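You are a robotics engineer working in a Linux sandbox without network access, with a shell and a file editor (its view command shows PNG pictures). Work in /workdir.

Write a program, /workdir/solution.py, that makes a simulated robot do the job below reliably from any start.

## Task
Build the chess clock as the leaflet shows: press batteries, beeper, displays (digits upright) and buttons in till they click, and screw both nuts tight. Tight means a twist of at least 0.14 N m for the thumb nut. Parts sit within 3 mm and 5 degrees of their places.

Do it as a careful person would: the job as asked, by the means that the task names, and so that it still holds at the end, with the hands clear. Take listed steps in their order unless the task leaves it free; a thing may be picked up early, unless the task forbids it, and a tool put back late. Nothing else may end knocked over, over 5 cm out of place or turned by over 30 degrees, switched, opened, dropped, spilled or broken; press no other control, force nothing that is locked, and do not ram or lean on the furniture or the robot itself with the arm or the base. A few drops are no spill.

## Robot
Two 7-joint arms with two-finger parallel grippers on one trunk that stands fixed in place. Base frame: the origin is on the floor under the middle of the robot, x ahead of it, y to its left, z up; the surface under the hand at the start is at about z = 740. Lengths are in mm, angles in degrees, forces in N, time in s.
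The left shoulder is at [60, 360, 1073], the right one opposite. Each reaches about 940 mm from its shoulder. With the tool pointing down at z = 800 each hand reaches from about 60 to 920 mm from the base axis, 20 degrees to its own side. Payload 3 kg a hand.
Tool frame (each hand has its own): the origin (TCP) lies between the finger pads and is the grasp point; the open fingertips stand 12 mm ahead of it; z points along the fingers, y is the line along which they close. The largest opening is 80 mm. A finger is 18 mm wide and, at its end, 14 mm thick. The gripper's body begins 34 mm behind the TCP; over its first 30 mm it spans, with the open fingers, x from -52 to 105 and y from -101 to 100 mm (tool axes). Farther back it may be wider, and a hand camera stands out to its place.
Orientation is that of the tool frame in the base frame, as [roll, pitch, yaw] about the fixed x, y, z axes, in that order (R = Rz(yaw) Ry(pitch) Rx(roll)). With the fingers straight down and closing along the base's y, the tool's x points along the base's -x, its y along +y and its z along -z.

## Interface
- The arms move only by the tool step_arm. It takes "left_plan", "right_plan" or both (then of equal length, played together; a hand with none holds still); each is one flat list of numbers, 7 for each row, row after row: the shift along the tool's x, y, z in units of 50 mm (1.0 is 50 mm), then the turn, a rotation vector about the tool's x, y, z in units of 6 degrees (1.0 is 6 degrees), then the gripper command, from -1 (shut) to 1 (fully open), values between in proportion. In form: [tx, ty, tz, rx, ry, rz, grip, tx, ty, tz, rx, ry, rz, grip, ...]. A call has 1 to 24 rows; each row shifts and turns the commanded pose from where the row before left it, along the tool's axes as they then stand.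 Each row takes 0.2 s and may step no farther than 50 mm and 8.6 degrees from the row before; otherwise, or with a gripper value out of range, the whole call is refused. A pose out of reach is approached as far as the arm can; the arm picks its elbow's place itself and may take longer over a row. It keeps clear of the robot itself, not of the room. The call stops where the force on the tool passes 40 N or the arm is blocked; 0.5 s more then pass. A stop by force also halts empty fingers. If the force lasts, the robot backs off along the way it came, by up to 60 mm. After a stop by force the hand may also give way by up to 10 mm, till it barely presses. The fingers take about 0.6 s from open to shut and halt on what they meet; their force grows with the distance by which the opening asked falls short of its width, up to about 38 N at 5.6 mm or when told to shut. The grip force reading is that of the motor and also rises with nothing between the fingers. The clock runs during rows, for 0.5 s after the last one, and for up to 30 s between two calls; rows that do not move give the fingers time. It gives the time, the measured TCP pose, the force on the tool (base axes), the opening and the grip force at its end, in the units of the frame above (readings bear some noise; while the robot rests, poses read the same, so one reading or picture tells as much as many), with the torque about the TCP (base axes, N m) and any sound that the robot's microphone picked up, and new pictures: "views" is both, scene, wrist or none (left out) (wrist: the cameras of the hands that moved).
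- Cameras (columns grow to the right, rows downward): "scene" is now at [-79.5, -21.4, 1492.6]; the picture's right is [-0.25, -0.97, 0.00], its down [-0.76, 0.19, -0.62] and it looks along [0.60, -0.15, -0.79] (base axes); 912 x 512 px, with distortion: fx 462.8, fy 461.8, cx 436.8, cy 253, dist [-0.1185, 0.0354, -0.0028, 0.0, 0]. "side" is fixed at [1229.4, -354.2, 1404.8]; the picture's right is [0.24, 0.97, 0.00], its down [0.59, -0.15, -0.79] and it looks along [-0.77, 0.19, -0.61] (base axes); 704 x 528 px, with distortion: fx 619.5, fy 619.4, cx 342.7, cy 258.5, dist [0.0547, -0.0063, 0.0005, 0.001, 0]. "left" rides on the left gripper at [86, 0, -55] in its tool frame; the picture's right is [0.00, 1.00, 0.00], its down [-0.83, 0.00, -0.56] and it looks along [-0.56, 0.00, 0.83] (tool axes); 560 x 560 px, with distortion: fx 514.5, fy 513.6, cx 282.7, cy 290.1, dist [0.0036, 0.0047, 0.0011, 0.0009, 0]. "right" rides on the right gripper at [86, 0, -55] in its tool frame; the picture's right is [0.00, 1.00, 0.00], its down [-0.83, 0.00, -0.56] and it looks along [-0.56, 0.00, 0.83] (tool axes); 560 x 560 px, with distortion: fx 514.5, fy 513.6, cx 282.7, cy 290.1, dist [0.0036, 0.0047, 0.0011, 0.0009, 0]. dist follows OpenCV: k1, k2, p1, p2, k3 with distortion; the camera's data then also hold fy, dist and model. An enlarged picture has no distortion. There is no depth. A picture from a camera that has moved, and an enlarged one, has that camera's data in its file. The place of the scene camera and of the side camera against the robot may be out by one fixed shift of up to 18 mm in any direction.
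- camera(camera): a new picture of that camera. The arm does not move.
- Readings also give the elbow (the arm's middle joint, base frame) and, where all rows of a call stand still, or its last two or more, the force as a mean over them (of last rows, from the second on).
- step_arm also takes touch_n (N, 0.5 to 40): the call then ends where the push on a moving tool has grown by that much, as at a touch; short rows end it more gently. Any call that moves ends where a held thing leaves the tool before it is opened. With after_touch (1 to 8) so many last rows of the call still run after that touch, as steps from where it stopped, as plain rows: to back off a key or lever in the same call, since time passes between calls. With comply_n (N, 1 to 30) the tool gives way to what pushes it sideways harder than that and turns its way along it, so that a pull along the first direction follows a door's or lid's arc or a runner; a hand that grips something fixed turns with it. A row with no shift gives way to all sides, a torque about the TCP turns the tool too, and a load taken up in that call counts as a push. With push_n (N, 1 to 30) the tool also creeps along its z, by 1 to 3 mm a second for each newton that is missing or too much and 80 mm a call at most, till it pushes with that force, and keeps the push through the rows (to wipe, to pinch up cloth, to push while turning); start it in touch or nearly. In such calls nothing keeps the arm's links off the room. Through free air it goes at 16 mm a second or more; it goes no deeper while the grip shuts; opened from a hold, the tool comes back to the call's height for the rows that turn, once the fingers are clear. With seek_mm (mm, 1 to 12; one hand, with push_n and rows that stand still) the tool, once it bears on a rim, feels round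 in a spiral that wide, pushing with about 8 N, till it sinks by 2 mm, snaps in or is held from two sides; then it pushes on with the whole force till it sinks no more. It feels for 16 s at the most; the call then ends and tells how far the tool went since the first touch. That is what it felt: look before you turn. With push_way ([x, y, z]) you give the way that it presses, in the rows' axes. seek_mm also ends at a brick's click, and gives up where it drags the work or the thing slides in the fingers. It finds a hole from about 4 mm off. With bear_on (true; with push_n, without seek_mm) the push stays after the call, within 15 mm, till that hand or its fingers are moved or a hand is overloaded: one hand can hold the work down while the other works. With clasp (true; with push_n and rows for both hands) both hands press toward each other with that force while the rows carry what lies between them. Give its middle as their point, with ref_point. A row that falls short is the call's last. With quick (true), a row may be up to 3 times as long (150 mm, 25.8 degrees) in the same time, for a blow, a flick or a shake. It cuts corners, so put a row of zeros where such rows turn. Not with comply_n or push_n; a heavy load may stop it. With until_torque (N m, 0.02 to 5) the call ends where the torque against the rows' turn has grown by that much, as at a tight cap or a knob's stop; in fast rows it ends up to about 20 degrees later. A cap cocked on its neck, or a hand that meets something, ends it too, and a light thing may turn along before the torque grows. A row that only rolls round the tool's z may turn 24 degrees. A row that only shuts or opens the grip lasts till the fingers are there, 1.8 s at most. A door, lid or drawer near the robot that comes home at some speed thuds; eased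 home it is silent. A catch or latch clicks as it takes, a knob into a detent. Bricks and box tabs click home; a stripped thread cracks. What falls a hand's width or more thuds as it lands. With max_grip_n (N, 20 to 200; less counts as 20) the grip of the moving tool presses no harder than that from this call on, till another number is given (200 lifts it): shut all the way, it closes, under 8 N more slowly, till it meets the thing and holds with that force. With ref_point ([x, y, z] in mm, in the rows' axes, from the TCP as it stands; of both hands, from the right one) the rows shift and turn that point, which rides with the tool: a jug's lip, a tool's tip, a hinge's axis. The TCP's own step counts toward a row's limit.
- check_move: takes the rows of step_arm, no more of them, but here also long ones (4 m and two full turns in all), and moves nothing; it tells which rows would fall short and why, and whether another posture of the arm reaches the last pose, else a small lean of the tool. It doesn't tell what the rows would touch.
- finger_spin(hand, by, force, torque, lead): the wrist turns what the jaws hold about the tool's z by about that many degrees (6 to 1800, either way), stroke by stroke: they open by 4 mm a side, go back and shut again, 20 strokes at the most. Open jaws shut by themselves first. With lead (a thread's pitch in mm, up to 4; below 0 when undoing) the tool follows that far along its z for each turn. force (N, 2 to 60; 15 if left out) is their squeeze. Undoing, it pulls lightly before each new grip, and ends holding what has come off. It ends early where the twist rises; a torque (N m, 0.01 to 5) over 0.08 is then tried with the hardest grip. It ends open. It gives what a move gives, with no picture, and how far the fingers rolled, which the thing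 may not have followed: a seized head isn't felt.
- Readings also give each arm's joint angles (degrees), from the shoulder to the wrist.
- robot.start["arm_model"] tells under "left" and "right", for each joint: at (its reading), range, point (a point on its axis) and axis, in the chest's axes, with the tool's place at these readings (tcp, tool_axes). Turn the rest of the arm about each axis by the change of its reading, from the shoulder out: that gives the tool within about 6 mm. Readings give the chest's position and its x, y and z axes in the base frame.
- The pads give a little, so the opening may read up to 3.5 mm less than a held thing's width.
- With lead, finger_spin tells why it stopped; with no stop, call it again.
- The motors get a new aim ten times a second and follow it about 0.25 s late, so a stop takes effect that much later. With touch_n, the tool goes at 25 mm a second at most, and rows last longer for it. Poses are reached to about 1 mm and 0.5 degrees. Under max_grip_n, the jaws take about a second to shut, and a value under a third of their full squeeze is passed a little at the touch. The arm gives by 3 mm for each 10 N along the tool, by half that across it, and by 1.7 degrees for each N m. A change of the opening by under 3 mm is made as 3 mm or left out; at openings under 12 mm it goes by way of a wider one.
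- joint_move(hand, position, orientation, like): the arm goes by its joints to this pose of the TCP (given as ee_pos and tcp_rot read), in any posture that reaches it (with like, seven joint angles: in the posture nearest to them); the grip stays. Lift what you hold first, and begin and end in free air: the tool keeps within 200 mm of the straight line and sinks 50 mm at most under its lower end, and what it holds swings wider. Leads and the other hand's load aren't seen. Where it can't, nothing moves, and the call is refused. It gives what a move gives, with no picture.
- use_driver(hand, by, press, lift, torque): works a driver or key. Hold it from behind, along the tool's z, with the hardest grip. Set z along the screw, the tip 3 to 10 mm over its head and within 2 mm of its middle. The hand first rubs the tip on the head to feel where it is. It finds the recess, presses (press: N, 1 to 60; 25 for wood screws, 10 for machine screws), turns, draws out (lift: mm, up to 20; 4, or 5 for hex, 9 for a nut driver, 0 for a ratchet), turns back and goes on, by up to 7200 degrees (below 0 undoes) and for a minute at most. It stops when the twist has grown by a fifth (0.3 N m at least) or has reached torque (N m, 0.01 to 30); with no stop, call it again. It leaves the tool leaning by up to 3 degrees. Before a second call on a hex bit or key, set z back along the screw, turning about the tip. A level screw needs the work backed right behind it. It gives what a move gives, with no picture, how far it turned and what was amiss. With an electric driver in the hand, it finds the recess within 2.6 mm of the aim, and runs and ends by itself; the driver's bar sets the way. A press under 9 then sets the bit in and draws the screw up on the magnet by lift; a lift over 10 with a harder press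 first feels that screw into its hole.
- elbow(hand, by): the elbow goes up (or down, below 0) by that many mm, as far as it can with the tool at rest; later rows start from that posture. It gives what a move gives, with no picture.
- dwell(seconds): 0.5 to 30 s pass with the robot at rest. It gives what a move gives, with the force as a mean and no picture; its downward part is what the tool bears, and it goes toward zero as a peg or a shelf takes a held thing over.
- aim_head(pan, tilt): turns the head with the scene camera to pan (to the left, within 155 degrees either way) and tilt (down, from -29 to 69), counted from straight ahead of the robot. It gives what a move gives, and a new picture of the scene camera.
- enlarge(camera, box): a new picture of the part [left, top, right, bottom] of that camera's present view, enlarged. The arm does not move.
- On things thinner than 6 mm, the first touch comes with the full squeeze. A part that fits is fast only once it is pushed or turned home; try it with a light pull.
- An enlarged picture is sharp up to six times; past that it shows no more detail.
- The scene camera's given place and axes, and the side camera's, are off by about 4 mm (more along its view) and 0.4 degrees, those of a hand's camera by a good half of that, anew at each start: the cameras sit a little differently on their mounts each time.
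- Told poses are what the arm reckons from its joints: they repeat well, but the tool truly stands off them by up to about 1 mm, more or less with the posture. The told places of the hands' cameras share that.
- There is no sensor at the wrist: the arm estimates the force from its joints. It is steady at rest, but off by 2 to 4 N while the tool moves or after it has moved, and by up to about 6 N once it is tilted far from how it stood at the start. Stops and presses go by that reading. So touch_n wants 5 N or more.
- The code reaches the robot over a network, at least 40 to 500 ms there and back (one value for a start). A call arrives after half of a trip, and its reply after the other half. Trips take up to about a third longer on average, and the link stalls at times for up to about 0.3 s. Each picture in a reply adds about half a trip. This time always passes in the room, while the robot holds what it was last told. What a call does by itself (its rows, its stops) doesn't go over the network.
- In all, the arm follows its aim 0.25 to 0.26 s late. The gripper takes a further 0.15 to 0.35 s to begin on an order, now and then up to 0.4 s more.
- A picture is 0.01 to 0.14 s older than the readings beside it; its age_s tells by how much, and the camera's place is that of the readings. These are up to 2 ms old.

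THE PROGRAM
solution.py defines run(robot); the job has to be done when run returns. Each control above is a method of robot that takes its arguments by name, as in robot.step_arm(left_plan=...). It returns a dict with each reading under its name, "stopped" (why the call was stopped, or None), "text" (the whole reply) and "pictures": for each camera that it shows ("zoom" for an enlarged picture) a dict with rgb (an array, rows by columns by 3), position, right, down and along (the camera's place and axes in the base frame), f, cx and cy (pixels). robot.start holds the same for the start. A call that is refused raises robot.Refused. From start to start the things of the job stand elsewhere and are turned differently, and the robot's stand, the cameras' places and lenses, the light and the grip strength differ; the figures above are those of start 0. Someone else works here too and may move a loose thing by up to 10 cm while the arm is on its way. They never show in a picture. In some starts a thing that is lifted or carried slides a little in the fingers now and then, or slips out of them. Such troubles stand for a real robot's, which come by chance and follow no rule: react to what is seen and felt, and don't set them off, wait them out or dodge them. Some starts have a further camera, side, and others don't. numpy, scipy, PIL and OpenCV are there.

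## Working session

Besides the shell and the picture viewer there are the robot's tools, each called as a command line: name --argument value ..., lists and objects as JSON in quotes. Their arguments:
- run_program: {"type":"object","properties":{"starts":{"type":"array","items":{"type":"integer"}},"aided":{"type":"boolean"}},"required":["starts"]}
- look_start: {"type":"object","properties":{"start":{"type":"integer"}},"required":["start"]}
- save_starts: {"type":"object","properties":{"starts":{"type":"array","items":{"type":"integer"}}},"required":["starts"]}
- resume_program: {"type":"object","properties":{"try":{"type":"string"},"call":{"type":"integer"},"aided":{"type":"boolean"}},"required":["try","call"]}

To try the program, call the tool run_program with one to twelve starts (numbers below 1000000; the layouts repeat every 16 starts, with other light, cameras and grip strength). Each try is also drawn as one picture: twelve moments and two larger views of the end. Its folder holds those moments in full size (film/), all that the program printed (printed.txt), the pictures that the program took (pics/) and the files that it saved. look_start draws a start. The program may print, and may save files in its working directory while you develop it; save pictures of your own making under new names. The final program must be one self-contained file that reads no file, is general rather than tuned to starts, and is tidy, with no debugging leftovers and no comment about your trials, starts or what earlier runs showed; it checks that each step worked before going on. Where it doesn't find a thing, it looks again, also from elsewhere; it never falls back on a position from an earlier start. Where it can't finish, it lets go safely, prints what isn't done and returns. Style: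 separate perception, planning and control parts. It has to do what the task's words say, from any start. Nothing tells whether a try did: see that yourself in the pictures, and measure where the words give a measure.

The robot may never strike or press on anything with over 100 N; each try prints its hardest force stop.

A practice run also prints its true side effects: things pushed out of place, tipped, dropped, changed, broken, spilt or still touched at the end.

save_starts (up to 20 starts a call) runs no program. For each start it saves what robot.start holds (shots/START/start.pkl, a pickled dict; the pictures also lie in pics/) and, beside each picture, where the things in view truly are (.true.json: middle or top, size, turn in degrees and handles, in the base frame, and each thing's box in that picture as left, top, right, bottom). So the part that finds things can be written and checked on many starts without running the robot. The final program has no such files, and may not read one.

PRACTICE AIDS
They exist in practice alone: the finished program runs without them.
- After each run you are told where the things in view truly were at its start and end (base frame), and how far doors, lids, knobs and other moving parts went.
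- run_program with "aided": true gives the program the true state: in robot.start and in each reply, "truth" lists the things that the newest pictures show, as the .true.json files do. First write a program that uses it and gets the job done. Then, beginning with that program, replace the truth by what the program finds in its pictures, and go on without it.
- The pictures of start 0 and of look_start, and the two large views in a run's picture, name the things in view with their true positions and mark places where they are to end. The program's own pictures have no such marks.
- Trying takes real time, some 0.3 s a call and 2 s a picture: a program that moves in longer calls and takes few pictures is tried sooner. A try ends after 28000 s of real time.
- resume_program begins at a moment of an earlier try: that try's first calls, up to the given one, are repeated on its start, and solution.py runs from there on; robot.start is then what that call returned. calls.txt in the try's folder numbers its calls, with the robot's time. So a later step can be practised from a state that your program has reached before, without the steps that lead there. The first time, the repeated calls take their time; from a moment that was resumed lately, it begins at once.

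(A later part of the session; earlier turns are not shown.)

```bash
cd /workdir; cat src/60_control.py src/66_fitter.py
```

```text
# ======================================================================================
# Control: the arms and their cameras
# ======================================================================================


class Setback(Exception):
    """A step did not work out; it may be tried again."""


class Link:
    """Calls the robot and keeps its newest readings."""

    def __init__(self, robot):
        self.robot = robot
        self.readings = dict(robot.start)
        self.clicks = 0                     # how many have been heard

    def call(self, name, **arguments):
        try:
            reply = getattr(self.robot, name)(**arguments)
        except self.robot.Refused as refusal:
            raise Setback(f"{name} was refused: {refusal}") from None
        self.readings.update(reply)
        self.clicks += any(sound in str(reply.get("heard")) for sound in ("snap", "click"))
        return reply


class Arm:
    """One arm with its gripper and its camera."""

    ROW_SHIFT, ROW_TURN, CALL_ROWS = 45.0, 8.0, 24
    CAMERA = Pose([86, 0, -55], turn([0, -34.22, 0]) @ turn([0, 0, 90]))      # in the tool frame, as built

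    def __init__(self, link, name):
        self.link, self.name = link, name
        start = link.readings
        chest = Pose(start["chest position"], np.array(start["chest axes"], float).T)
        self.kinematics = Kinematics(start["arm_model"][name], chest)
        self.side = 1.0 if name == "left" else -1.0
        self.drift = np.zeros(3)            # from the told TCP to the one that goes with the camera's told place
        self.aim = self.pose                # the commanded pose, from which rows are counted
        self.opening = min(self.width, 80.0)
        self.lens = View(start["pictures"][name])
        self.correction, self.calibrated, self.palette = Pose(), False, None
        self.load = None

    def reading(self, what):
        return self.link.readings[f"{self.name}_{what}"]

    @property
    def pose(self):
        rot = Rotation.from_euler("xyz", self.reading("tcp_rot"), degrees=True).as_matrix()
        return Pose(self.reading("ee_pos") + self.drift, rot)

    @property
    def joints(self):
        return np.array(self.reading("joint angles"), float)

    @property
    def width(self):
        return float(self.reading("grip_width"))

    @property
    def force(self):
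        return np.array(self.reading("contact_force"), float)

    @property
    def lag(self):
        """How far the tool is from its aim, in mm and degrees together."""
        return float(np.linalg.norm(self.aim.offset_from(self.pose)))

    @property
    def mount(self):
        """The camera's pose in the tool frame."""
        return self.CAMERA @ self.correction

    def command(self, name, aim, **arguments):
        """A call that is to take the tool to the aim; returns why it was stopped, if it was."""
        stopped = self.link.call(name, **arguments)["stopped"] or ""
        self.aim = self.pose if stopped or aim is None else aim
        if "left the tool" in stopped:
            self.load = None
        return stopped

    def expect(self, stopped, reason=None):
        """Any stop is a setback, but for one with that reason; tells whether there was one."""
        if stopped and not (reason and reason in stopped):
            raise Setback(f"the {self.name} arm was stopped: {stopped}")
        return bool(stopped)

    def play(self, poses, **options):
        """Sends one row for each pose; returns why they were stopped, if they were."""
        for first in range(0, len(poses), self.CALL_ROWS):
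            part, plan = poses[first:first + self.CALL_ROWS], []
            for last, pose in zip([self.aim, *part], part):
                step = last.inverse() @ pose
                plan += [float(value) for value in (*step.p / 50, *turn_of(step.R) / 6, self.opening / 40 - 1)]
            stopped = self.command("step_arm", part[-1], **{f"{self.name}_plan": plan}, **options)
            if stopped:
                return stopped
        return ""

    def rows_along(self, poses, shift=ROW_SHIFT):
        """Poses one row apart that lead from the present aim through the given ones."""
        return subdivided([self.aim, *poses], shift, self.ROW_TURN)[1:]

    def move(self, *poses, shift=ROW_SHIFT, leeway=7.0):
        """Straight moves through free air; the aim is then drawn towards where the tool is."""
        self.expect(self.play(self.rows_along(poses, shift)))
        lag = self.lag
        self.aim = self.aim.towards(self.pose, 0.6 if lag < 7 else 1.0)
        if lag > leeway:
            raise Setback(f"the {self.name} arm fell short of its aim")

    def glide(self, pose, way):
        """Comes to a pose slowly and along a direction, which leaves the least error in the joints."""
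        self.move(pose.shifted(-12 * way), shift=15)
        self.move(pose.shifted(-5 * way), shift=1.2)
        self.move(pose, shift=1.0)

    def feel(self, shift, force, pace=2.0):
        """Moves by that shift, or till the push has grown by that force; tells whether it has."""
        start, way = self.aim, unit(shift)
        touched = self.expect(self.play(self.rows_along([start.shifted(shift)], pace), touch_n=force), "row's line")
        if touched:
            self.aim = start.shifted(way * ((self.pose.p - start.p) @ way))
        return touched

    def height_over(self, pose):
        return float(self.pose.p[2] - pose.p[2])

    def swing(self, pose, joints):
        """A move by the joints into the given posture."""
        angles = Rotation.from_matrix(pose.R).as_euler("xyz", degrees=True)
        self.expect(self.command("joint_move", pose, hand=self.name, position=(pose.p - self.drift).tolist(),
                                 orientation=angles.tolist(), like=joints.tolist()))

    def set_opening(self, opening):
        self.opening = float(np.clip(opening, 0, 80))
        self.play([self.aim])

    def screens(self, pose):
        """What hides things from the hand camera."""
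        held = [(self.load.kind.shape, pose @ self.load.pose)] if self.load else []
        return [(fingers_shape(round(self.width)), pose), *held]

    def preview(self, pose):
        """The hand camera's view, but for its picture, with the tool at that pose."""
        self.lens.camera, self.lens.screens = pose @ self.mount, self.screens(pose)
        return self.lens

    def photograph(self, points=None, margin=0.0):
        """A picture of the hand camera, enlarged to the given points and margin (mm) round them."""
        box = None if points is None else zoom_box(self.preview(self.pose), np.atleast_2d(points), margin)
        if box is None:
            picture = self.link.call("camera", camera=self.name)["pictures"][self.name]
        else:
            picture = self.link.call("enlarge", camera=self.name, box=box)["pictures"]["zoom"]
        view = View(picture, self.correction, self.palette)
        change = (view.told @ self.CAMERA.inverse()).p - self.pose.p
        self.drift, self.aim = self.drift + change, self.aim.shifted(change)
        view.screens, self.palette = self.screens(self.pose), view.palette
        return view


def zoom_box(view, points, margin):
    """A box of the view's own proportions round the points; None if it is nearly the whole view."""
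    pixels = view.project(points)
    spare = margin * view.scale(points.mean(0))
    low = np.clip(pixels.min(0) - spare, 0, view.size)
    high = np.clip(pixels.max(0) + spare, 0, view.size)
    share = max(((high - low) / view.size).max(), 1 / 5)
    if share > 0.88:
        return None
    half = view.size * share / 2
    middle = np.clip((low + high) / 2, half, view.size - half)
    return [int(round(v)) for v in (*(middle - half), *(middle + half))]


class Crew:
    """Both arms, moved so that they keep clear of each other and of what is on the table."""

    def __init__(self, link):
        self.link = link
        self.arms = [Arm(link, name) for name in ("left", "right")]
        self.world = World(self.arms)

    def planner(self, lenient=False):
        return Planner(self.world, self.arms, lenient)

    def travel(self, arm, goal, alone=True, leeway=7.0):
        """Takes the hand up, across and down to a pose; the other arm makes way first.

        A load is carried slowly, and swung into another posture only if the arm is in a strait.
        """
        if alone:
            self.park(self.planner().other(arm))
        joints = arm.kinematics.posture(goal)
        if joints is None:
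            raise Setback(f"the {arm.name} arm cannot reach its goal")
        planner = self.planner()
        *way, above, goal = planner.route(arm, goal, joints)
        shift = 20 if arm.load else arm.ROW_SHIFT
        arm.move(*way, shift=shift, leeway=np.inf)
        high = planner.overhead(arm, way[-1]).lifted(50)
        wanted = arm.kinematics.settle(high, joints)
        if wanted is not None and (arm.lag > 5 or np.abs(arm.joints - wanted).max() > (70 if arm.load else 30)):
            arm.aim = arm.pose
            arm.move(planner.overhead(arm, arm.pose).lifted(50), leeway=np.inf)
            arm.swing(high, wanted)
        arm.move(above, goal, shift=shift, leeway=leeway)

    def bring_over(self, point, opening, height, skew=0.0):
        """Brings a hand, fingers down, to a height over a point in the clock; returns its arm."""
        choice = self.planner().upright_at(point, opening, self.world.clock.pose.yaw + skew)
        if choice is None:
            raise Setback("neither hand can get at the clock")
        choice.arm.opening = opening
        self.travel(choice.arm, choice.pose.lifted(height))
        return choice.arm

    def park(self, *arms):
        for arm in arms:
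            rest = Pose([430, arm.side * 550 - 50, TABLE_Z + 260], tool_axes(0))
            if np.linalg.norm(rest.offset_from(arm.pose)) > 10:
                self.travel(arm, rest, alone=False, leeway=50)


class Fitter:
    """Puts the part that a hand holds into its place in the clock."""

    AROUND = list(itertools.product(range(-4, 5), repeat=2))
    ALONG = [(0, 0), (1, 0), (-1, 0), (2, 0), (-2, 0), (3, 0), (-3, 0)]
    TRIES = 21
    PITCH = 0.8                             # of the nuts' thread
    TWISTS = (0.35, 0.28, 0.22, 0.22, 0.2)  # N m; well over the 0.14 asked for, as the reading is noisy

    def __init__(self, crew, inspector, handler):
        self.crew, self.inspector, self.handler, self.world = crew, inspector, handler, crew.world
        self.clicked = set()

    def placement(self, arm, slot):
        placement = self.crew.planner().placement(arm, arm.load, slot)
        if placement is None:
            raise Setback(f"the {slot.name} cannot be put in as it is held")
        return placement.pose

    def check_load(self, arm, slot):
        """Measures how the load sits in the fingers, and makes sure that it can still go in so."""
        if self.inspector.check_load(arm):
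            self.placement(arm, slot)

    def align(self, arm, slot):
        """Brings the load over its slot; returns its place and the case's frame."""
        clock = self.world.clock
        place = self.placement(arm, slot)
        lookout = self.crew.planner().clock_lookout(arm, arm.load.tool_for(clock.pose @ place), clock.pose(place.p))
        if lookout is None:
            raise Setback("there is no room to look at the clock")
        self.crew.travel(arm, lookout)
        self.check_load(arm, slot)
        views = self.inspector.find_clock(arm)
        tool = arm.load.tool_for(clock.pose @ place)
        arm.move(tool.lifted(90), tool.lifted(slot.entry + 20))
        self.check_load(arm, slot)
        return place, self.world.guided_frame(self.inspector.find_clock(arm, views), slot.base)

    def lower(self, arm, slot, tool, frame):
        """Lets the load down into its guides; where it meets their rims, it tries round the deepest spot so far."""
        spots, deepest, least = list(self.ALONG if slot.kind is BATTERY else self.AROUND), (0, 0), np.inf
        arm.glide(tool.lifted(slot.entry + 2.5), -Z_AXIS)
        for attempt in range(min(len(spots), self.TRIES)):
            spot = spots.pop(int(np.linalg.norm(np.subtract(spots, deepest), axis=1).argmin()))
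            if attempt:
                beside = tool.shifted(0.7 * frame.R @ [*spot, 0]).lifted(arm.height_over(tool))
                arm.move(arm.aim.lifted(5), beside.lifted(5), beside.lifted(2), shift=1.5)
            arm.feel(-(arm.height_over(tool) + 3.5) * Z_AXIS, 6, 1.2)
            if arm.height_over(tool) < slot.catch:
                return
            if arm.height_over(tool) < least - 1.5:
                deepest, least = spot, arm.height_over(tool)
        raise Setback(f"the {slot.name} does not go in")

    def press(self, arm, slot, forces):
        """Presses harder and harder till the part clicks."""
        for force in forces:
            if not self.crew.link.clicks:
                with contextlib.suppress(Setback):
                    arm.feel(-(slot.catch + 2 + force / 2) * Z_AXIS, force, 1.0)
        if self.crew.link.clicks:
            self.clicked.add(slot)

    def spin(self, arm):
        """Gives the nut between the fingers three turns and leaves it; tells whether it has come down."""
        stopped = arm.command("finger_spin", None, hand=arm.name, by=1080, force=15, torque=0.2, lead=self.PITCH)
        arm.load, arm.opening = None, max(arm.width, 28)
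        arm.move(arm.aim.lifted(25), shift=6)
        return arm.expect(stopped, "twist")

    def insert(self, arm, slot):
        """Puts the load in and lets go of it."""
        place, frame = self.align(arm, slot)
        self.crew.link.clicks = 0
        self.lower(arm, slot, arm.load.tool_for(frame @ place), frame)
        self.world.seat(slot, place)
        if slot.kind is NUT:
            self.spin(arm)
            return
        if slot.kind in CLICKING:
            self.press(arm, slot, (12, 20, 28))
        self.handler.release(arm)

    def reach_for(self, slot, height, opening):
        """Brings a hand to a height over a seated part's top, by a new picture; returns its arm."""
        clock, point = self.world.clock, slot.top + height * Z_AXIS
        arm = self.crew.bring_over(clock.pose(point), opening, 50)
        self.inspector.find_clock(arm)
        self.handler.reach_in(arm, Pose(clock.pose(point), arm.aim.R), 15)
        return arm

    def settle(self, slot):
        """Makes sure that a part sits in its place, and presses it home if it has not clicked yet."""
        if slot not in self.clicked and not self.inspector.check_seat(slot):
            self.world.seat(slot, None)
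            raise Setback(f"the {slot.name} does not sit in its place")
        if slot.kind in CLICKING and slot not in self.clicked:
            arm = self.reach_for(slot, FINGERTIP + slot.catch + 1, 0)
            self.crew.link.clicks = 0
            self.press(arm, slot, (20, 28, 34))
            arm.move(arm.pose.lifted(25), shift=6)
            if slot not in self.clicked:
                self.world.seat(slot, None)
                raise Setback(f"the {slot.name} does not click")

    def tighten(self, slot):
        """Screws a nut down and gives it a last twist, bearing on it so that the clock does not turn."""
        if not any(self.spin(self.reach_for(slot, 6.8, 30)) for _ in range(6)):
            raise Setback(f"the {slot.name} does not come down")
        for torque in self.TWISTS:
            arm = self.reach_for(slot, 4.3, 30)
            arm.set_opening(0)
            gripped = arm.width > 16
            rows = [arm.aim @ flat_pose([0, 0, 0], angle) for angle in range(3, 31, 3)]
            stopped = arm.play(rows, until_torque=torque, push_n=12) if gripped else ""
            arm.aim = arm.pose
            self.handler.release(arm, 11)
            if arm.expect(stopped, "torque"):
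                return
        raise Setback(f"the {slot.name} does not get tight")
```

```bash
cd /workdir; cat dev/debug.py; cat tmp/first.py; cat tmp/stress.py; cat dev/stage.py dev/dumps.py; cat tmp/bp.py; cat dev/sum.sh dev/n.sh
```

```text
# ---- dev layer
import pickle, base64, os, time, traceback
DBG={'n':0,'calls':0}
Pose.__repr__=lambda self:f'at {np.round(self.p, 1)}, turned {self.yaw:.1f}, tilted {self.tilt:.1f}'
def note(*a): print(f"[{DBG['calls']}]",*a,flush=True)
def overlay(views,shape,pose,tag):
    ims=[]
    for view in views:
        im=np.clip(view.rgb[...,::-1]*(170/max(np.percentile(view.rgb,97),60)),0,255).astype('u1').copy()
        for u in Edges(view,shape,pose).pixels: cv2.circle(im,(int(u[0]*16),int(u[1]*16)),14,(255,255,0),-1,cv2.LINE_AA,4)
        ims.append(im)
    DBG['n']+=1; cv2.imwrite(f"o{DBG['calls']:04d}_{tag.replace(' ','_')}.jpg",np.hstack(ims))
def dump(tag,**k):
    for key,v in k.items():
        if key=='views': k[key]=[dict(rgb=w.rgb,focal=w.focal,centre=w.centre,camera=(w.camera.p,w.camera.R),told=(w.told.p,w.told.R),cast=w.palette.cast,screens=[(shape_name(s),P.p,P.R) for s,P in w.screens]) for w in v]
        elif isinstance(v,Pose): k[key]=(v.p,v.R)
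    pickle.dump(k,open(f"d{DBG['calls']:04d}_{tag.replace(' ','_')}.pkl",'wb'))
def shape_name(s):
    for k in [CASE,*PARTS,*TRAYS]:
        if k.shape is s: return k.name
    return round(2*s.boxes[0,:,1].mean().__abs__()-14) if len(s.boxes)==6 else 'clock'
RAW={}
def wrap_method(cls,name):
    def deco(f):
        old=RAW[name]=getattr(cls,name); setattr(cls,name,lambda self,*a,**k:f(old,self,*a,**k))
    return deco
def r1(v): return np.round(np.asarray(v,float),1).tolist()
def logcall(name,k,r):
    if DBG.get('replay'): return
    if isinstance(r,dict): r={**r,'pictures':{c:{**p,'rgb':cv2.imencode('.png',p['rgb'])[1] if DBG.get('full') else None} for c,p in (r.get('pictures') or {}).items()}}
    with open('log.pkl','ab') as f: pickle.dump((DBG['calls'],name,k,r),f)
@wrap_method(Link,'__init__')
def _(old,self,robot):
    old(self,robot); logcall('start',{},robot.start)
    if 'STATE' in globals():
        pic=dict(rgb=np.random.randint(90,110,(560,560,3)).astype('u1'),f=514.,cx=280.,cy=280.,position=[0,0,0],right=[1,0,0],down=[0,1,0],along=[0,0,1])
        self.readings['pictures']={'left':pic,'right':pic}
@wrap_method(Link,'call')
def _(old,self,name,**k):
    try: r=old(self,name,**k)
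    except Setback as e: DBG['calls']+=1; logcall(name,k,str(e)); raise
    DBG['calls']+=1; logcall(name,k,r)
    if r.get('heard') or (r['stopped'] and "row's line" not in r['stopped']): note('   !',name,r.get('heard',''),(r['stopped'] or '')[:110])
    if name=='finger_spin': note(r[k['hand']+'_ee_pos'],'   ',[l[:150] for l in r['text'].split('\n') if not l.startswith(('left','right','chest','head p','time_s','heard'))])
    return r
@wrap_method(Inspector,'calibrate_hand')
def _(old,self,arm):
    old(self,arm); note('calib',arm.name,r1(arm.correction.offset_from(Pose())),self.world.clock.pose)
@wrap_method(World,'measured')
def _(old,self,views,thing):
    P=old(self,views,thing); overlay(views,thing.kind.shape,P,'m_'+thing.kind.name); dump('m',views=views,kind=thing.kind.name,pose=P,before=thing.pose)
    note(' measured',thing.kind.name,r1(P(thing.kind.middle)),'tilt%.1f'%P.tilt,'d',r1(P(thing.kind.middle)-thing.centre),'sup',[round(edge_support([v],thing.kind.shape,P),2) for v in views]); return P
@wrap_method(World,'tracked')
def _(old,self,views):
    P=old(self,views); k=self.clock.kind; overlay(views,k.shape,P,'t'); note(' clock',r1(P.offset_from(self.clock.pose)[[0,1,2,5]]),'sup',[round(edge_support([v],k.shape,P),2) for v in views]); return P
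_held=held_pose
def held_pose(view,kind,believed):
    shape=kind.shape; P,slid=_held(view,kind,believed); n=shape_name(shape); overlay([view],shape,P,'h_'+n); dump('h',views=[view],kind=n,pose=P,before=believed)
    note(' held',n,r1(P.offset_from(believed)),'sup%.2f'%edge_support([view],shape,P),'SLID' if slid else ''); return P,slid
@wrap_method(Inspector,'confirm')
def _(old,self,views,kind,pose,failure,least=0.2):
    DBG['last']=(views,kind,pose); DBG['sup']=edge_support(views,kind.shape,pose)
    if DBG['sup']<least: overlay(views,kind.shape,pose,'FAIL'); dump('fail',views=views,kind=kind.name,pose=pose)
    return old(self,views,kind,pose,failure,least)
@wrap_method(Inspector,'look_closely')
def _(old,self,arm,thing):
    b=thing.pose; old(self,arm,thing); note(' close',r1(thing.pose.offset_from(b)),'sup%.2f'%DBG['sup']); overlay(DBG['last'][0],thing.kind.shape,thing.pose,'c')
@wrap_method(Inspector,'look_across')
def _(old,self,taker,giver):
    P=old(self,taker,giver); note(' across',r1(P.offset_from(giver.pose@giver.load.pose)),'sup%.2f'%DBG['sup']); overlay(DBG['last'][0],giver.load.kind.shape,P,'x'); return P
_best_refined=best_refined
def best_refined(views,shape,guesses,spread):
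    P=_best_refined(views,shape,guesses,spread); DBG['br']=(views,P); return P
@wrap_method(World,'sits')
def _(old,self,views,slot):
    ok=old(self,views,slot); V,P=DBG['br']; note(' seat',slot.name,r1(P.offset_from(self.clock.pose@self.seated[slot])),'sup%.2f'%edge_support(V,slot.kind.shape,P),'' if ok else 'BAD')
    if not ok: overlay(V,slot.kind.shape,P,'BADSEAT')
    return ok
@wrap_method(World,'survey')
def _(old,self,wide,close):
    old(self,wide,close); miss=[(k.name,self.unseen(k)) for k in [LEAFLET,*TRAYS,*PARTS] if self.unseen(k)]; note(' survey unseen',miss)
    im=np.clip(close.rgb[...,::-1]*(190/max(np.percentile(close.rgb,97),60)),0,255).astype('u1').copy()
    for t in self.things:
        for u in Edges(close,t.kind.shape,t.pose).pixels: cv2.circle(im,(int(u[0]*16),int(u[1]*16)),14,(255,255,0),-1,cv2.LINE_AA,4)
    cv2.imwrite(f"o{DBG['calls']:04d}_survey.jpg",im); dump('survey',views=[wide,close],seated=[(s.name,P.p,P.R) for s,P in self.seated.items()])
@wrap_method(World,'discover')
def _(old,self,view):
    n=len(self.things); old(self,view)
    for t in self.things[n:]: note(' discovered',t.kind.name,r1(t.centre),round(t.pose.tilt))
@wrap_method(Inspector,'resight')
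def _(old,self,view,thing,reach):
    try: old(self,view,thing,reach)
    except Setback: overlay([view],thing.kind.shape,thing.pose,'LOST'); dump('lost',views=[view],kind=thing.kind.name,pose=thing.pose); raise
@wrap_method(Inspector,'search')
def _(old,self,kind):
    if not self.world.of_kind(kind): note(' SEARCH',kind.name)
    old(self,kind)
@wrap_method(Handler,'set_down')
def _(old,self,arm,poses):
    DBG['ref']=None; t=arm.load.thing; old(self,arm,poses); note(' DOWN',t.kind.name,arm.name,t.pose)
@wrap_method(Handler,'hand_over')
def _(old,self,arm):
    note(' handover'); return old(self,arm)
@wrap_method(Handler,'grip')
def _(old,self,arm,thing,grasp,tool):
    old(self,arm,thing,grasp,tool); note(' grip',arm.name,thing.kind.name,arm.width,'at',r1(arm.load.pose.p),'err',r1((tool.inverse()@arm.pose).offset_from(Pose())))
@wrap_method(Arm,'swing')
def _(old,self,pose,joints):
    note(' swing',r1(self.joints),r1(joints)); old(self,pose,joints)
def save_state(job,tag):
    W=job.world; pk=lambda P:(P.p,P.R)
    S=dict(calls=DBG['calls'],outline=W.outline,things=[('clock' if t is W.clock else t.kind.name,pk(t.pose),t.doubt) for t in W.things],seated=[(s.name,pk(P)) for s,P in W.seated.items()],head=pk(job.inspector.head_correction),
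      arms=[dict(cor=pk(a.correction),cast=a.palette.cast,opening=a.opening,aim=pk(a.aim),drift=a.drift,lens=(a.lens.focal,a.lens.centre),kin=a.kinematics.__dict__|dict(efforts={},tool=pk(a.kinematics.tool)),load=a.load and (a.load.kind.name,pk(a.load.pose),a.load.width)) for a in job.crew.arms])
    pickle.dump(S,open(f"s{DBG['calls']:04d}_{tag.replace(' ','_')}.pkl",'wb'))
def load_state(job,S):
    W=job.world; K={k.name:k for k in [CASE,LEAFLET,*TRAYS,*PARTS]}; DBG['calls']=S['calls']; W.outline=S['outline']; job.inspector.head_correction=Pose(*S['head'])
    for n,P in S['seated']: W.seat(next(s for s in SLOTS if s.name==n),Pose(*P))
    for n,P,d in S['things']:
        t=W.clock if n=='clock' else Thing(K[n],None); t.pose,t.doubt=Pose(*P),d; W.things.append(t)
    for a,s in zip(job.crew.arms,S['arms']):
        a.calibrated=True; a.correction=Pose(*s['cor']); a.palette=Palette.__new__(Palette); a.palette.cast=s['cast']; a.opening=s['opening']; a.aim=Pose(*s['aim']); a.drift=s['drift']; a.lens.focal,a.lens.centre=s['lens']
        a.kinematics.__dict__.update(s['kin']|dict(tool=Pose(*s['kin']['tool'])))
        if s['load']: a.load=Load(Thing(K[s['load'][0]],Pose()),Pose(*s['load'][1]),s['load'][2])
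import sys as _sys, builtins as _b
def quiet(f):
    """All prints go to notes.txt; only the last lines are echoed."""
    def g(robot):
        if DBG.get('replay'): return f(robot)
        out=_sys.stdout; _sys.stdout=open('notes.txt','w')
        try: f(robot)
        except Exception: traceback.print_exc(file=_sys.stdout)
        finally: _sys.stdout.close(); _sys.stdout=out; print(''.join(l[:160]+'\n' for l in open('notes.txt').read().split('\n')[-2:-1]))
    return g
@wrap_method(Fitter,'lower')
def _(old,self,arm,slot,tool,frame):
    DBG['ref']=(tool,frame); save_state(DBG['job'],'above '+slot.name); note(' frame',r1(frame.offset_from(self.world.clock.pose))); old(self,arm,slot,tool,frame)
@wrap_method(Arm,'feel')
def _(old,self,shift,force,pace=2.0):
    t=old(self,shift,force,pace)
    if DBG.get('ref') and self.load: tool,frame=DBG['ref']; note('  feel',force,t,r1(frame.R.T@(self.pose.p-tool.p)),'F',r1(self.force),'w',self.width)
    return t
@wrap_method(Job,'__init__')
def _(old,self,robot):
    old(self,robot); DBG['job']=self
    if 'STATE' in globals(): load_state(self,STATE)
@wrap_method(Job,'install')
def _(old,self,slot):
    note('==',slot.name); old(self,slot); DBG['ref']=None; save_state(self,slot.name)
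@wrap_method(Handler,'look_from')
def _(old,self,pick,backs):
    DBG['ref']=None
    if backs[0]>100: note(' pick',pick.thing.kind.name,pick.arm.name,round(pick.cost),r1(pick.thing.centre))
    return old(self,pick,backs)
@wrap_method(Job,'steps')
def _(old,self):
    skip=[s.name for s in SLOTS[:FIRST]]
    for i,(name,action,needed) in enumerate(old(self)):
        if 'STATE' in globals() and (i<3 or any(s.name in name for s in self.world.seated)): continue
        if any(n in name for n in skip): continue
        def traced(action=action):
            try: action()
            except Setback: raise
            except Exception: traceback.print_exc(file=_sys.stdout); raise
        yield name,traced,needed
        if i==2: save_state(self,'begun')
        if name==globals().get('LAST'): return
@wrap_method(Setback,'__init__')
def _(old,self,*a):
    old(self,*a); note(' SB',str(a[0])[:150])
run=quiet(run)
FIRST=0

# ---- stress layer: forced drops during carries
import random as _random
_rng=_random.Random()
@wrap_method(Handler,'pick_up')
def _(old,self,things,slot=None):
    DBG['slip']=None
    arm=old(self,things,slot); k=arm.load.kind
    if 'seed' not in DBG: DBG['seed']=1; _rng.seed(str(r1(self.world.clock.pose.p)))
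    if slot and _rng.random()<P_DROP: DBG['slip']=_rng.randint(2,17)
    return arm
_play=Arm.play
def _stress_play(self,poses,**options):
    n=DBG.get('slip')
    if n is None or not self.load or options: return _play(self,poses,**options)
    if len(poses)<=n: DBG['slip']=n-len(poses); return _play(self,poses,**options)
    DBG['slip']=None; first=max(0,n-20)
    if first:
        s=_play(self,poses[:first])
        if s: return s
    part=poses[first:n+4]; plan=[]
    for i,(last,pose) in enumerate(zip([self.aim,*part],part)):
        step=last.inverse()@pose; o=0 if first+i<n else min(self.load.width+5,80)
        plan+=[float(v) for v in (*step.p/50,*turn_of(step.R)/6,o/40-1)]
    kind=self.load.kind; self.opening=min(self.load.width+5,80)
    self.command('step_arm',part[-1],**{f'{self.name}_plan':plan}); self.load=None; self.aim=self.pose
    at=poses[min(n+1,len(poses)-1)].p; W=DBG['job'].world
    note(' DROP',kind.name,r1(at-[0,0,740]),'clock frame',r1(W.clock.pose.inverse()(at)[:2]))
    return 'forced drop: the held thing left the tool'
Arm.play=_stress_play
P_DROP=0.25
"""stage(run, statefile): a Job with the world of a saved state (offline; for the planner)."""
import sys,glob,pickle,time; sys.path.insert(0,'/workdir/dev')
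from dumps import *
from replay import Fake
def stage(run,state):
    run='/workdir/runs/'+run; f=glob.glob(f'{run}/s{state}*.pkl')[0]; S=pickle.load(open(f,'rb'))
    job=Job(Fake(run)); load_state(job,S); return job
import sys,glob,pickle,time; sys.path.insert(0,'/workdir/dev'); from replay import load
g=load(); globals().update(g); import os; os.chdir('/workdir')
K={k.name:k for k in [CASE,LEAFLET,*TRAYS,*PARTS]}
def mkview(d):
    v=View.__new__(View); v.rgb=d['rgb']; v.focal,v.centre=d['focal'],d['centre']; v.size=np.array(v.rgb.shape[1::-1]); v.camera=Pose(*d['camera']); v.told=Pose(*d['told'])
    v.smooth=cv2.GaussianBlur(v.rgb.astype(np.float32),(0,0),0.8); v.palette=Palette.__new__(Palette); v.palette.cast=d['cast']
    v.screens=[(K[n].shape if isinstance(n,str) else fingers_shape(int(n)),Pose(p,R)) for n,p,R in d['screens'] if n!='clock']; return v
def rd(f):
    d=pickle.load(open(f,'rb')); d['views']=[mkview(v) for v in d['views']]
    for k in('pose','before'):
        if k in d: d[k]=Pose(*d[k])
    d['K']=K.get(d['kind']); d['f']=f; return d
def dumps(pat): return (rd(f) for f in sorted(glob.glob('/workdir/runs/'+pat)))
def draw(items,name='/workdir/tmp/a.png',H=400,W=1600):
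    ims=[]
    for view,shape,pose,tag in items:
        im=np.clip(view.rgb[...,::-1]*(190/max(np.percentile(view.rgb,97),40)),0,255).astype('u1').copy()
        for u in Edges(view,shape,pose).pixels: cv2.circle(im,(int(u[0]*16),int(u[1]*16)),16,(255,255,0),-1,cv2.LINE_AA,4)
        im=cv2.resize(im,(H,H),interpolation=cv2.INTER_AREA); cv2.putText(im,tag,(3,14),0,.5,(0,255,0),1); ims.append(im)
    n=W//H; ims+=[ims[0]*0]*(-len(ims)%n); cv2.imwrite(name,np.vstack([np.hstack(ims[i:i+n]) for i in range(0,len(ims),n)]))
import sys; sys.path.insert(0,'/workdir/dev')
from stage import *
run='050_start138'; st=sorted(glob.glob(f'/workdir/runs/{run}/s0*.pkl'))[-1].split('/')[-1][1:5]
job=stage(run,st); W=job.world; slot=SLOTS[2]
for d in ('0170','0193'):
    D=rd(f'/workdir/runs/{run}/d{d}_m.pkl'); W.things=[t for t in W.things if t.kind is not BEEPER]; t=Thing(BEEPER,D['pose'],0.5); W.things.append(t)
    P=job.crew.planner(); pose=BEEPER.rolled(t.pose); print(d,'axis',r1(pose.R[:,2]))
    for g in GRASPS[BEEPER]:
        tool=pose@g.pose
        if g.cost>2 or angle_between(tool.R[:,2],-Z_AXIS)>36: continue
        L=Load(t,g.pose.inverse(),g.width)
        print(round(g.cost,1),r1(g.pose.inverse().R[:,2]),'crowd',round(P.crowding_of((hand_shape(g.width+8),tool),[t]),1),[(round(P.reach(a,tool),1),round(P.onward(a,L,slot),1)) for a in job.crew.arms])
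#!/bin/bash
# compact summary of the newest run: sum.sh RUN
for d in /workdir/runs/$1_*; do echo "## $(basename $d) calls $(grep -o '^\[[0-9]*' $d/notes.txt | tail -1 | tr -d '[')"; awk '/ == /{s=$3" "$4} /SB |SLID|BAD|DOWN|SEARCH|discovered|unseen \[\(|Error|Not done|thud|crack|line [0-9]/{print "  " s ": " substr($0,1,'${2:-150}')}' $d/notes.txt; done
#!/bin/bash
# n.sh RUN START a b [width]
awk -v a=$3 -v b=$4 -F'[][]' '/^\[/{if($2>=a&&$2<=b)print}' /workdir/runs/$1_start$2/notes.txt | cut -c1-${5:-120}
```

```bash
cd /workdir; cat src/32_search.py; sed -n 1,252p src/30_view.py | grep -n "^def \|^class \|    def "
```

```text
def table_behind(view, point):
    return view.at_height(view.project(point), TABLE_Z)


class Sighting:
    """A pose of a kind of thing, and how well a view bears it out (1 is perfect)."""

    def __init__(self, view, kind, pose):
        self.pose = pose
        self.spot = table_behind(view, pose(kind.middle))
        self.score = ((colour_support(view, kind, pose) + edge_support([view], kind.shape, pose)) / 2
                      + 0.1 * mark_support(view, kind.shape, pose))


class Stencil:
    """The colours that a shape gives a coarse grid of pixels, with a rim of ground round it."""

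    CELLS = 40

    def __init__(self, view, kind, pose):
        centre = pose(kind.middle)
        self.step = view.scale(centre) * kind.span / self.CELLS
        self.origin = view.project(centre)
        corners = (view.project(pose(kind.shape.corners)) - self.origin) / self.step
        self.low = np.floor(corners.min(0).clip(-self.CELLS)).astype(int) - 3
        self.cells = pixel_grid(self.low, corners.max(0).clip(None, self.CELLS) + 4, 1)
        self.pixels = self.origin + self.step * self.cells
        names = view.expected_colours(kind.shape, pose, self.pixels)
        near = cv2.dilate((names != "").astype(np.uint8), np.ones((5, 5), np.uint8)) > 0
        self.weights = colour_weights(names, kind.shape.colour) * near[..., None]
        groups = [(names == name) & near for name in np.unique(names) if name != "any"]
        whole = sum(np.sqrt(group.sum()) for group in groups if (self.weights[group] > 0).any())
        for group in groups:
            own = (self.weights[group] > 0).any()
            self.weights[group] /= np.sqrt(group.sum()) * whole if own else 1.6 * max(group.sum(), 20)


def visible_colours(view, pixels, depth):
    """Colour shares at the pixels, and which of the pixels show things at that depth at all."""
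    points = view.camera.p + depth * view.rays(pixels.reshape(-1, 2))
    free = view.contains(pixels) & ~view.hidden(points).reshape(pixels.shape[:-1])
    return view.colours(pixels), free


def colour_support(view, kind, pose):
    """How well the colours in the picture agree with the shape at that pose."""
    stencil = Stencil(view, kind, pose)
    shares, free = visible_colours(view, stencil.pixels, view.depth(pose(kind.middle)))
    seen = np.maximum(stencil.weights[free], 0).sum()
    return float((stencil.weights * shares)[free].sum() / max(seen, 0.4))


def mark_support(view, shape, pose):
    """From -1 to 1: whether the shape's dark marks are there, if the view can show them."""
    contrasts = []
    for pair in shape.marks:
        pair = np.array(pair, float)
        if view.shows(pose(pair)).all() and not shape.hides(pose.inverse()(view.camera.p), pair, 0).any():
            dark, light = tints(sample(view.smooth, view.project(pose(pair))[None]))[0, :, 2]
            contrasts.append(np.clip((light - dark) / 0.2 - 1, -1, 1))
    return float(np.mean(contrasts)) if contrasts else 0.0


def rest_poses(kind, rest):
    yaws = [0] if kind.round and rest.tilt % 180 < 1 else kind.yaws
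    return [flat_pose([0, 0, 0], yaw) @ rest for yaw in yaws]


def stencil_matches(view, kind, pixel, floor, reach, poses):
    """For each resting pose, its best place within reach (mm) of a pixel, with its score."""
    matches, seen = [], {}
    for pose in poses:
        middle = pose(kind.middle)
        level_z = floor + middle[2]
        centre = view.at_height(pixel, level_z)
        stencil = Stencil(view, kind, pose.shifted(centre - middle))
        shift = int(reach * Stencil.CELLS / kind.span) + 1
        edge = Stencil.CELLS + 5 + shift
        if round(level_z) not in seen:
            pixels = pixel + stencil.step * pixel_grid([-edge] * 2, [edge + 1] * 2, 1)
            shares, free = visible_colours(view, pixels, view.depth(centre))
            seen[round(level_z)] = np.where(free[..., None], shares, np.float32(0.3))
        left, top = stencil.low + edge - shift
        rows, columns = np.array(stencil.weights.shape[:2]) + 2 * shift
        window = seen[round(level_z)][top:top + rows, left:left + columns]
        scores = sum(cv2.matchTemplate(np.ascontiguousarray(window[..., index]),
                                       np.ascontiguousarray(stencil.weights[..., index]), cv2.TM_CCORR)
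                     for index in np.flatnonzero(stencil.weights.any((0, 1))))
        _, score, _, cell = cv2.minMaxLoc(scores)
        found = view.at_height(pixel + stencil.step * (np.array(cell) - shift), level_z)
        matches.append((score, pose.shifted(found - middle)))
    return matches


ASKEW = 12.0                                # the tilt of a thing that has come to lie on others


def resting_spread(kind, sway):
    return [10, 10, 0.4 + sway * kind.span / 200, sway, sway, 15]


def stages_for(kind):
    """Matching stages that begin with a reach to suit the kind's size."""
    wide = [(True, kind.span * share) for share in (0.06, 0.04) if kind.span * share > 6]
    return wide + [stage for stage in ROUGH_STAGES if stage[1] < kind.span / 7] + FINE_STAGES[:3]


def settled(view, kind, pose):
    """The sighting that a rough pose leads to; askew only if it will not do as it rests."""
    sighting = Sighting(view, kind, fit([view], kind.shape, pose, resting_spread(kind, kind.sway), stages_for(kind)))
    if 0.2 < sighting.score < 0.62 and kind in PARTS:
        askew = Sighting(view, kind, fit([view], kind.shape, pose, resting_spread(kind, ASKEW), stages_for(kind)))
        askew.score -= 0.05
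        return max(sighting, askew, key=lambda rival: rival.score)
    return sighting


def distinct(matches, apart):
    """The best matches whose turns lie more than that far apart."""
    kept = []
    for score, pose in sorted(matches, key=lambda match: -match[0]):
        if all(abs(turn_of(pose.R @ other.R.T)[2]) > apart for _, other in kept):
            kept.append((score, pose))
    return kept


def best_near(view, kind, pixel, floor, reach):
    """The best sighting of a kind within reach (mm) of a pixel, resting on that floor."""
    rivals = []
    for rank, rest in enumerate(kind.rests):
        matches = stencil_matches(view, kind, pixel, floor, reach, rest_poses(kind, rest))
        rivals += [(score, pose, 0.03 * min(rank, 2)) for score, pose in distinct(matches, kind.apart)]
    bar = max(0.2, max(rival[0] for rival in rivals) - 0.2)
    sightings = []
    for score, pose, rarity in rivals:
        if score >= bar:
            sightings.append(settled(view, kind, pose))
            sightings[-1].score -= rarity
    return max(sightings, key=lambda sighting: sighting.score, default=None)


class ColourMap:
    """A view's colours at a coarse pitch, with what is already accounted for struck out."""

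    def __init__(self, view, pitch):
        self.view = view
        self.step = pitch * view.scale(view.at_height(view.size / 2, TABLE_Z))
        self.pixels = pixel_grid([0, 0], view.size, self.step)
        self.shares = view.colours(self.pixels)
        self.open = np.ones((len(COLOURS), *self.pixels.shape[:2]), bool)

    def strike(self, shape, pose, margin=2, bearing=False):
        """Strikes out a thing; one that may be bearing a part, only where that would not stand out."""
        corners = self.view.project(pose(shape.corners))
        inside = np.ones_like(self.open[0])
        if self.view.depth(pose(shape.corners)).min() > 1:
            inside = ((self.pixels >= corners.min(0)) & (self.pixels <= corners.max(0))).all(-1)
        names = self.view.expected_colours(shape, pose, self.pixels[inside])
        covered = np.zeros(inside.shape, np.uint8)
        for colour, left_open in zip(COLOURS, self.open):
            covered[inside] = np.isin(names, camouflage(colour)) if bearing else names != ""
            left_open &= cv2.dilate(covered, np.ones((2 * margin + 1,) * 2, np.uint8)) == 0

    def blobs(self, colour, least):
        """Middle pixel and size (mm) of each patch of that colour with at least that area (mm2)."""
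        index = COLOURS.index(colour)
        mask = ((cv2.blur(self.shares[..., index], (3, 3)) > 0.45) & self.open[index]).astype(np.uint8)
        _, _, stats, middles = cv2.connectedComponentsWithStats(mask)
        found = []
        for (*_, width, height, area), middle in zip(stats[1:], middles[1:]):
            pixel = middle * self.step
            pitch = self.step / self.view.scale(self.view.at_height(pixel, TABLE_Z))
            if area * pitch ** 2 >= least:
                found.append((pixel, max(width, height) * pitch))
        return found


1:class View:
4:    def __init__(self, picture, correction=None, palette=None):
19:    def screened(self, screens):
25:    def project(self, points):
29:    def rays(self, pixels):
34:    def at_height(self, pixels, z):
38:    def depth(self, points):
41:    def scale(self, point):
45:    def contains(self, pixels, margin=0.0):
48:    def hidden(self, points, skin=-0.6):
55:    def shows(self, points):
59:    def expected_colours(self, shape, pose, pixels):
64:    def colours(self, pixels):
68:def camera_pose(picture):
74:def stitched(pictures):
90:def sample(image, pixels):
97:def pixel_grid(low, high, step):
101:class Edges:
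104:    def __init__(self, view, shape, pose):
119:    def __len__(self):
122:    def _profiles(self, offsets, breadth):
128:    def match_colour(self, reach):
145:    def evidence(self, reach, pitch):
154:    def match_contrast(self, reach):
171:    def misses(self, pose):
175:    def slopes(self, pose):
183:    def trust(self, misses, reach):
189:def matched_edges(views, shape, pose, by_colour, reach):
201:def fit(views, shape, pose, spread, stages=ROUGH_STAGES + FINE_STAGES, prior=None):
217:def edge_support(views, shape, pose):
224:def vote(views, shape, pose, spread):
248:def refine(views, shape, pose, spread):
```

```bash
cd /workdir; dev/n.sh 050 138 160 260 150 | head -90; dev/n.sh 050 128 200 240 150 | head -40
```

```text
[160]  discovered beeper [673.1, 164.5, 756.0] 90
[160]  pick beeper left 19 [673.1, 164.5, 756.0]
[170]  measured beeper [671.9, 163.5, 756.5] tilt90.0 d [0.2, -0.0, 0.7] sup [0.61, 0.71]
[173]  close [0.5, 0.1, -0.1, -0.0, -0.0, -0.4] sup0.89
[178]  grip left beeper 14.5 at [-1.8, 0.0, 6.4] err [-0.6, 0.5, -0.3, -0.1, -0.2, -0.1]
[182]  held beeper [0.1, 0.1, 0.1, -0.0, 0.1, -0.0] sup0.72 
[186]  DOWN beeper left at [560.  40. 748.], turned -90.0, tilted 90.0
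[186]  pick beeper left 28 [560.0, 32.5, 748.0]
[193]  measured beeper [562.3, 32.5, 747.8] tilt90.0 d [0.1, -0.3, -0.3] sup [0.77, 0.74]
[196]  close [-0.0, 0.0, -0.0, 0.0, -0.0, -0.0] sup0.59
[201]  grip left beeper 13.9 at [-0.5, 7.5, 5.9] err [0.5, -0.2, 0.6, 0.0, 0.1, 0.1]
[205]  held beeper [0.3, 0.0, 0.0, -0.0, -0.0, 0.0] sup0.99 
[209]  DOWN beeper left at [560.  40. 748.], turned -90.0, tilted 90.0
[209]  pick beeper left 28 [560.0, 32.5, 748.0]
[216]  measured beeper [560.8, 32.3, 747.6] tilt90.0 d [0.6, 0.0, -0.5] sup [0.67, 0.72]
[219]  close [-0.1, 0.0, -0.0, 0.0, -0.0, 0.0] sup0.60
[224]  grip left beeper 13.9 at [0.3, 7.5, 6.3] err [-0.4, 0.1, 0.2, 0.3, 0.3, 0.3]
[228]  held beeper [-0.3, 0.0, -0.4, 0.0, 0.0, -0.0] sup0.96 
[232]  DOWN beeper left at [560.  40. 748.], turned -90.0, tilted 90.0
[232]  pick beeper left 28 [560.0, 32.5, 748.0]
[239]  measured beeper [559.7, 32.2, 747.3] tilt90.0 d [0.5, -0.0, -0.8] sup [0.77, 0.74]
[242]  close [0.1, 0.1, 0.0, 0.0, 0.0, -0.0] sup0.57
[247]  grip left beeper 13.9 at [0.6, 7.5, 7.1] err [-0.5, -0.2, -0.6, 0.0, -0.3, 0.0]
[249]  DROP beeper [560.6, 32.5, 49.1] clock frame [-61.7, -98.1]
[249]  SB the left arm was stopped: forced drop: the held thing left the tool
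[252]  swing [18.4, -31.6, -37.0, 147.0, -20.9, 60.8, -3.9] [-19.8, -25.2, -0.8, 147.8, -0.4, 57.5, -20.4]
[203]  measured board [514.8, 67.6, 753.9] tilt4.4 d [0.1, 0.6, -0.3] sup [0.77, 0.72]
[206]  close [-0.7, -0.4, -0.2, -0.0, -0.1, -0.0] sup0.79
[211]  grip right board 12.8 at [-12.1, 0.0, 17.8] err [0.1, -0.1, 0.2, 0.2, 0.0, -0.1]
[215]  held board [0.6, -0.0, 0.0, 0.6, -1.1, -0.5] sup0.36 
[216]  clock [-0.4, 0.2, -0.6, 0.3] sup [0.63]
[218]  held board [3.9, -0.1, -6.7, 0.5, 5.2, -0.4] sup0.39 SLID
[218]  SB the board cannot be put in as it is held
[219]  SB there is no room to put the board down
[220] == board
[220]  SB there is no room to put the board down
[221]  SB there is no room to put the board down
[222] == board
[222]  SB there is no room to put the board down
[223]  SB there is no room to put the board down
[224] == board
[224]  SB there is no room to put the board down
[225]  SB there is no room to put the board down
[226] == board
[226]  SB there is no room to put the board down
[227]  SB there is no room to put the board down
[228] == board
[228]  SB there is no room to put the board down
[229]  SB there is no room to put the board down
[231]  SB there is no room to put the board down
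[232]  SB there is no room to put the board down
[234]  SB there is no room to put the board down
[235]  SB there is no room to put the board down
[237]  SB there is no room to put the board down
[238]  SB there is no room to put the board down
[240]  SB there is no room to put the board down
```

```bash
cd /workdir; python tmp/bp.py; grep -n "no room to put" -B14 runs/050_start139/notes.txt | head -40 | cut -c1-150;  grep -n "no room to put" -B14 runs/050_start138/notes.txt | head -40 | cut -c1-150
```

```text
0170 axis [-0.9, 0.3, 0.0]
0.0 [-1.0, 0.0, 0.0] crowd 3.5 [(1.5, np.float64(14.3)), (np.float64(inf), np.float64(14.4))]
0.0 [1.0, 0.0, 0.0] crowd 3.5 [(0.8, 25.0), (np.float64(inf), 25.0)]
2.0 [-1.0, 0.0, 0.2] crowd 3.4 [(1.6, 25.0), (np.float64(inf), 25.0)]
2.0 [1.0, 0.0, -0.2] crowd 4.9 [(1.0, 25.0), (np.float64(6.0), 25.0)]
2.0 [-1.0, 0.0, -0.2] crowd 4.9 [(1.6, 25.0), (np.float64(5.8), 25.0)]
2.0 [1.0, 0.0, 0.2] crowd 3.4 [(0.9, 25.0), (np.float64(inf), 25.0)]
2.0 [0.0, 1.0, 0.0] crowd 2.2 [(1.5, 25.0), (np.float64(inf), 25.0)]
2.0 [0.0, -1.0, 0.0] crowd 2.2 [(0.8, 25.0), (np.float64(inf), 25.0)]
0193 axis [-0.0, -1.0, -0.0]
0.0 [-1.0, 0.0, 0.0] crowd inf [(1.0, np.float64(14.3)), (6.8, np.float64(14.4))]
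0.0 [1.0, 0.0, 0.0] crowd inf [(5.9, 25.0), (1.1, 25.0)]
2.0 [-1.0, 0.0, 0.2] crowd 8.5 [(1.3, 25.0), (7.7, 25.0)]
2.0 [1.0, 0.0, -0.2] crowd 5.6 [(7.7, 25.0), (1.3, 25.0)]
2.0 [-1.0, 0.0, -0.2] crowd 5.6 [(1.1, 25.0), (5.1, 25.0)]
2.0 [1.0, 0.0, 0.2] crowd 8.5 [(2.9, 25.0), (1.2, 25.0)]
2.0 [0.0, 1.0, 0.0] crowd 0.0 [(1.4, 25.0), (1.4, 25.0)]
2.0 [0.0, -1.0, 0.0] crowd 0.0 [(1.3, 25.0), (1.4, 25.0)]
204-[549]  SB there is no room for the fingers round the button
205-Setback: there is no room for the fingers round the button.
206-[552]  swing [21.4, -33.2, -39.8, 146.8, -23.6, 61.9, -2.0] [-19.8, -25.3, -0.8, 147.8, -0.4, 57.4, -20.4]
207-[561]  survey unseen []
208-[561] == button 4
209-[561]  pick button right 85 [609.6, -85.2, 746.5]
210-[568]  measured button [607.8, -85.2, 747.7] tilt169.7 d [-0.5, 0.0, -3.3] sup [0.09, 0.53]
211-[571]  swing [-29.1, 38.3, 54.3, 119.0, -38.3, 36.4, -41.2] [22.3, 23.0, 2.6, 120.5, 13.6, 30.5, -76.5]
212-[574]  close [-0.1, -3.8, -0.2, -0.0, 0.0, -0.0] sup0.29
213-[579]  grip right button 11.5 at [-0.3, 0.0, 1.9] err [0.3, -0.5, 0.1, -0.0, 0.1, -0.0]
214-[580]  handover
215-[583]  held button [7.5, 0.1, 1.7, 0.0, -49.7, 0.0] sup0.56 SLID
216-[583]  SB the button has slid in the fingers
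217-Setback: the button has slid in the fingers.
218:[584]  SB there is no room to put the button down
219:Setback: there is no room to put the button down.
220-[585] == button 4
221:[585]  SB there is no room to put the button down
222:Setback: there is no room to put the button down.
223:[586]  SB there is no room to put the button down
224:Setback: there is no room to put the button down.
225-[587] == button 4
226:[587]  SB there is no room to put the button down
227:Setback: there is no room to put the button down.
228:[588]  SB there is no room to put the button down
229:Setback: there is no room to put the button down.
230-[589] == button 4
231:[589]  SB there is no room to put the button down
232:Setback: there is no room to put the button down.
233:[590]  SB there is no room to put the button down
234:Setback: there is no room to put the button down.
235-[591] == button 4
236:[591]  SB there is no room to put the button down
237:Setback: there is no room to put the button down.
238:[592]  SB there is no room to put the button down
239:Setback: there is no room to put the button down.
240-[593] == button 4
241:[593]  SB there is no room to put the button down
242:Setback: there is no room to put the button down.
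243:[594]  SB there is no room to put the button down
71-Setback: the left arm was stopped: forced drop: the held thing left the tool.
72-[252]  swing [18.4, -31.6, -37.0, 147.0, -20.9, 60.8, -3.9] [-19.8, -25.2, -0.8, 147.8, -0.4, 57.5, -20.4]
73-[267]  survey unseen []
74-[267] == beeper
75-[267]  pick beeper right 5 [557.9, 31.7, 747.5]
76-[274]  measured beeper [558.2, 33.6, 746.8] tilt91.0 d [-0.5, 0.8, -1.2] sup [0.35, 0.32]
77-[277]  close [-0.9, -2.0, -0.1, -0.0, 0.0, -0.2] sup0.42
78-[282]  grip right beeper 13.9 at [-2.4, 0.0, 6.2] err [-0.1, 0.1, -0.2, 0.0, -0.0, -0.3]
79-[283]  handover
80-[285]  swing [-34.2, 49.0, 65.0, 127.7, -0.9, 11.9, -74.3] [26.9, 21.9, 3.5, 120.7, 75.4, 37.9, -123.0]
81-[288]  held beeper [-3.8, 0.0, 6.4, -0.0, -51.7, 0.0] sup0.91 SLID
82-[288]  SB the beeper has slid in the fingers
83-Setback: the beeper has slid in the fingers.
84-[289] == beeper
85:[289]  SB there is no room to put the beeper down
86:Setback: there is no room to put the beeper down.
87:[290]  SB there is no room to put the beeper down
88:Setback: there is no room to put the beeper down.
89-[291] == beeper
90:[291]  SB there is no room to put the beeper down
91:Setback: there is no room to put the beeper down.
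92:[292]  SB there is no room to put the beeper down
93:Setback: there is no room to put the beeper down.
94-[293] == beeper
95:[293]  SB there is no room to put the beeper down
96:Setback: there is no room to put the beeper down.
97:[294]  SB there is no room to put the beeper down
98:Setback: there is no room to put the beeper down.
99-[295] == beeper
100:[295]  SB there is no room to put the beeper down
101:Setback: there is no room to put the beeper down.
102:[296]  SB there is no room to put the beeper down
103:Setback: there is no room to put the beeper down.
104-[297] == beeper
105:[297]  SB there is no room to put the beeper down
106:Setback: there is no room to put the beeper down.
107:[298]  SB there is no room to put the beeper down
108:Setback: there is no room to put the beeper down.
109:[300]  SB there is no room to put the beeper down
110:Setback: there is no room to put the beeper down.
```

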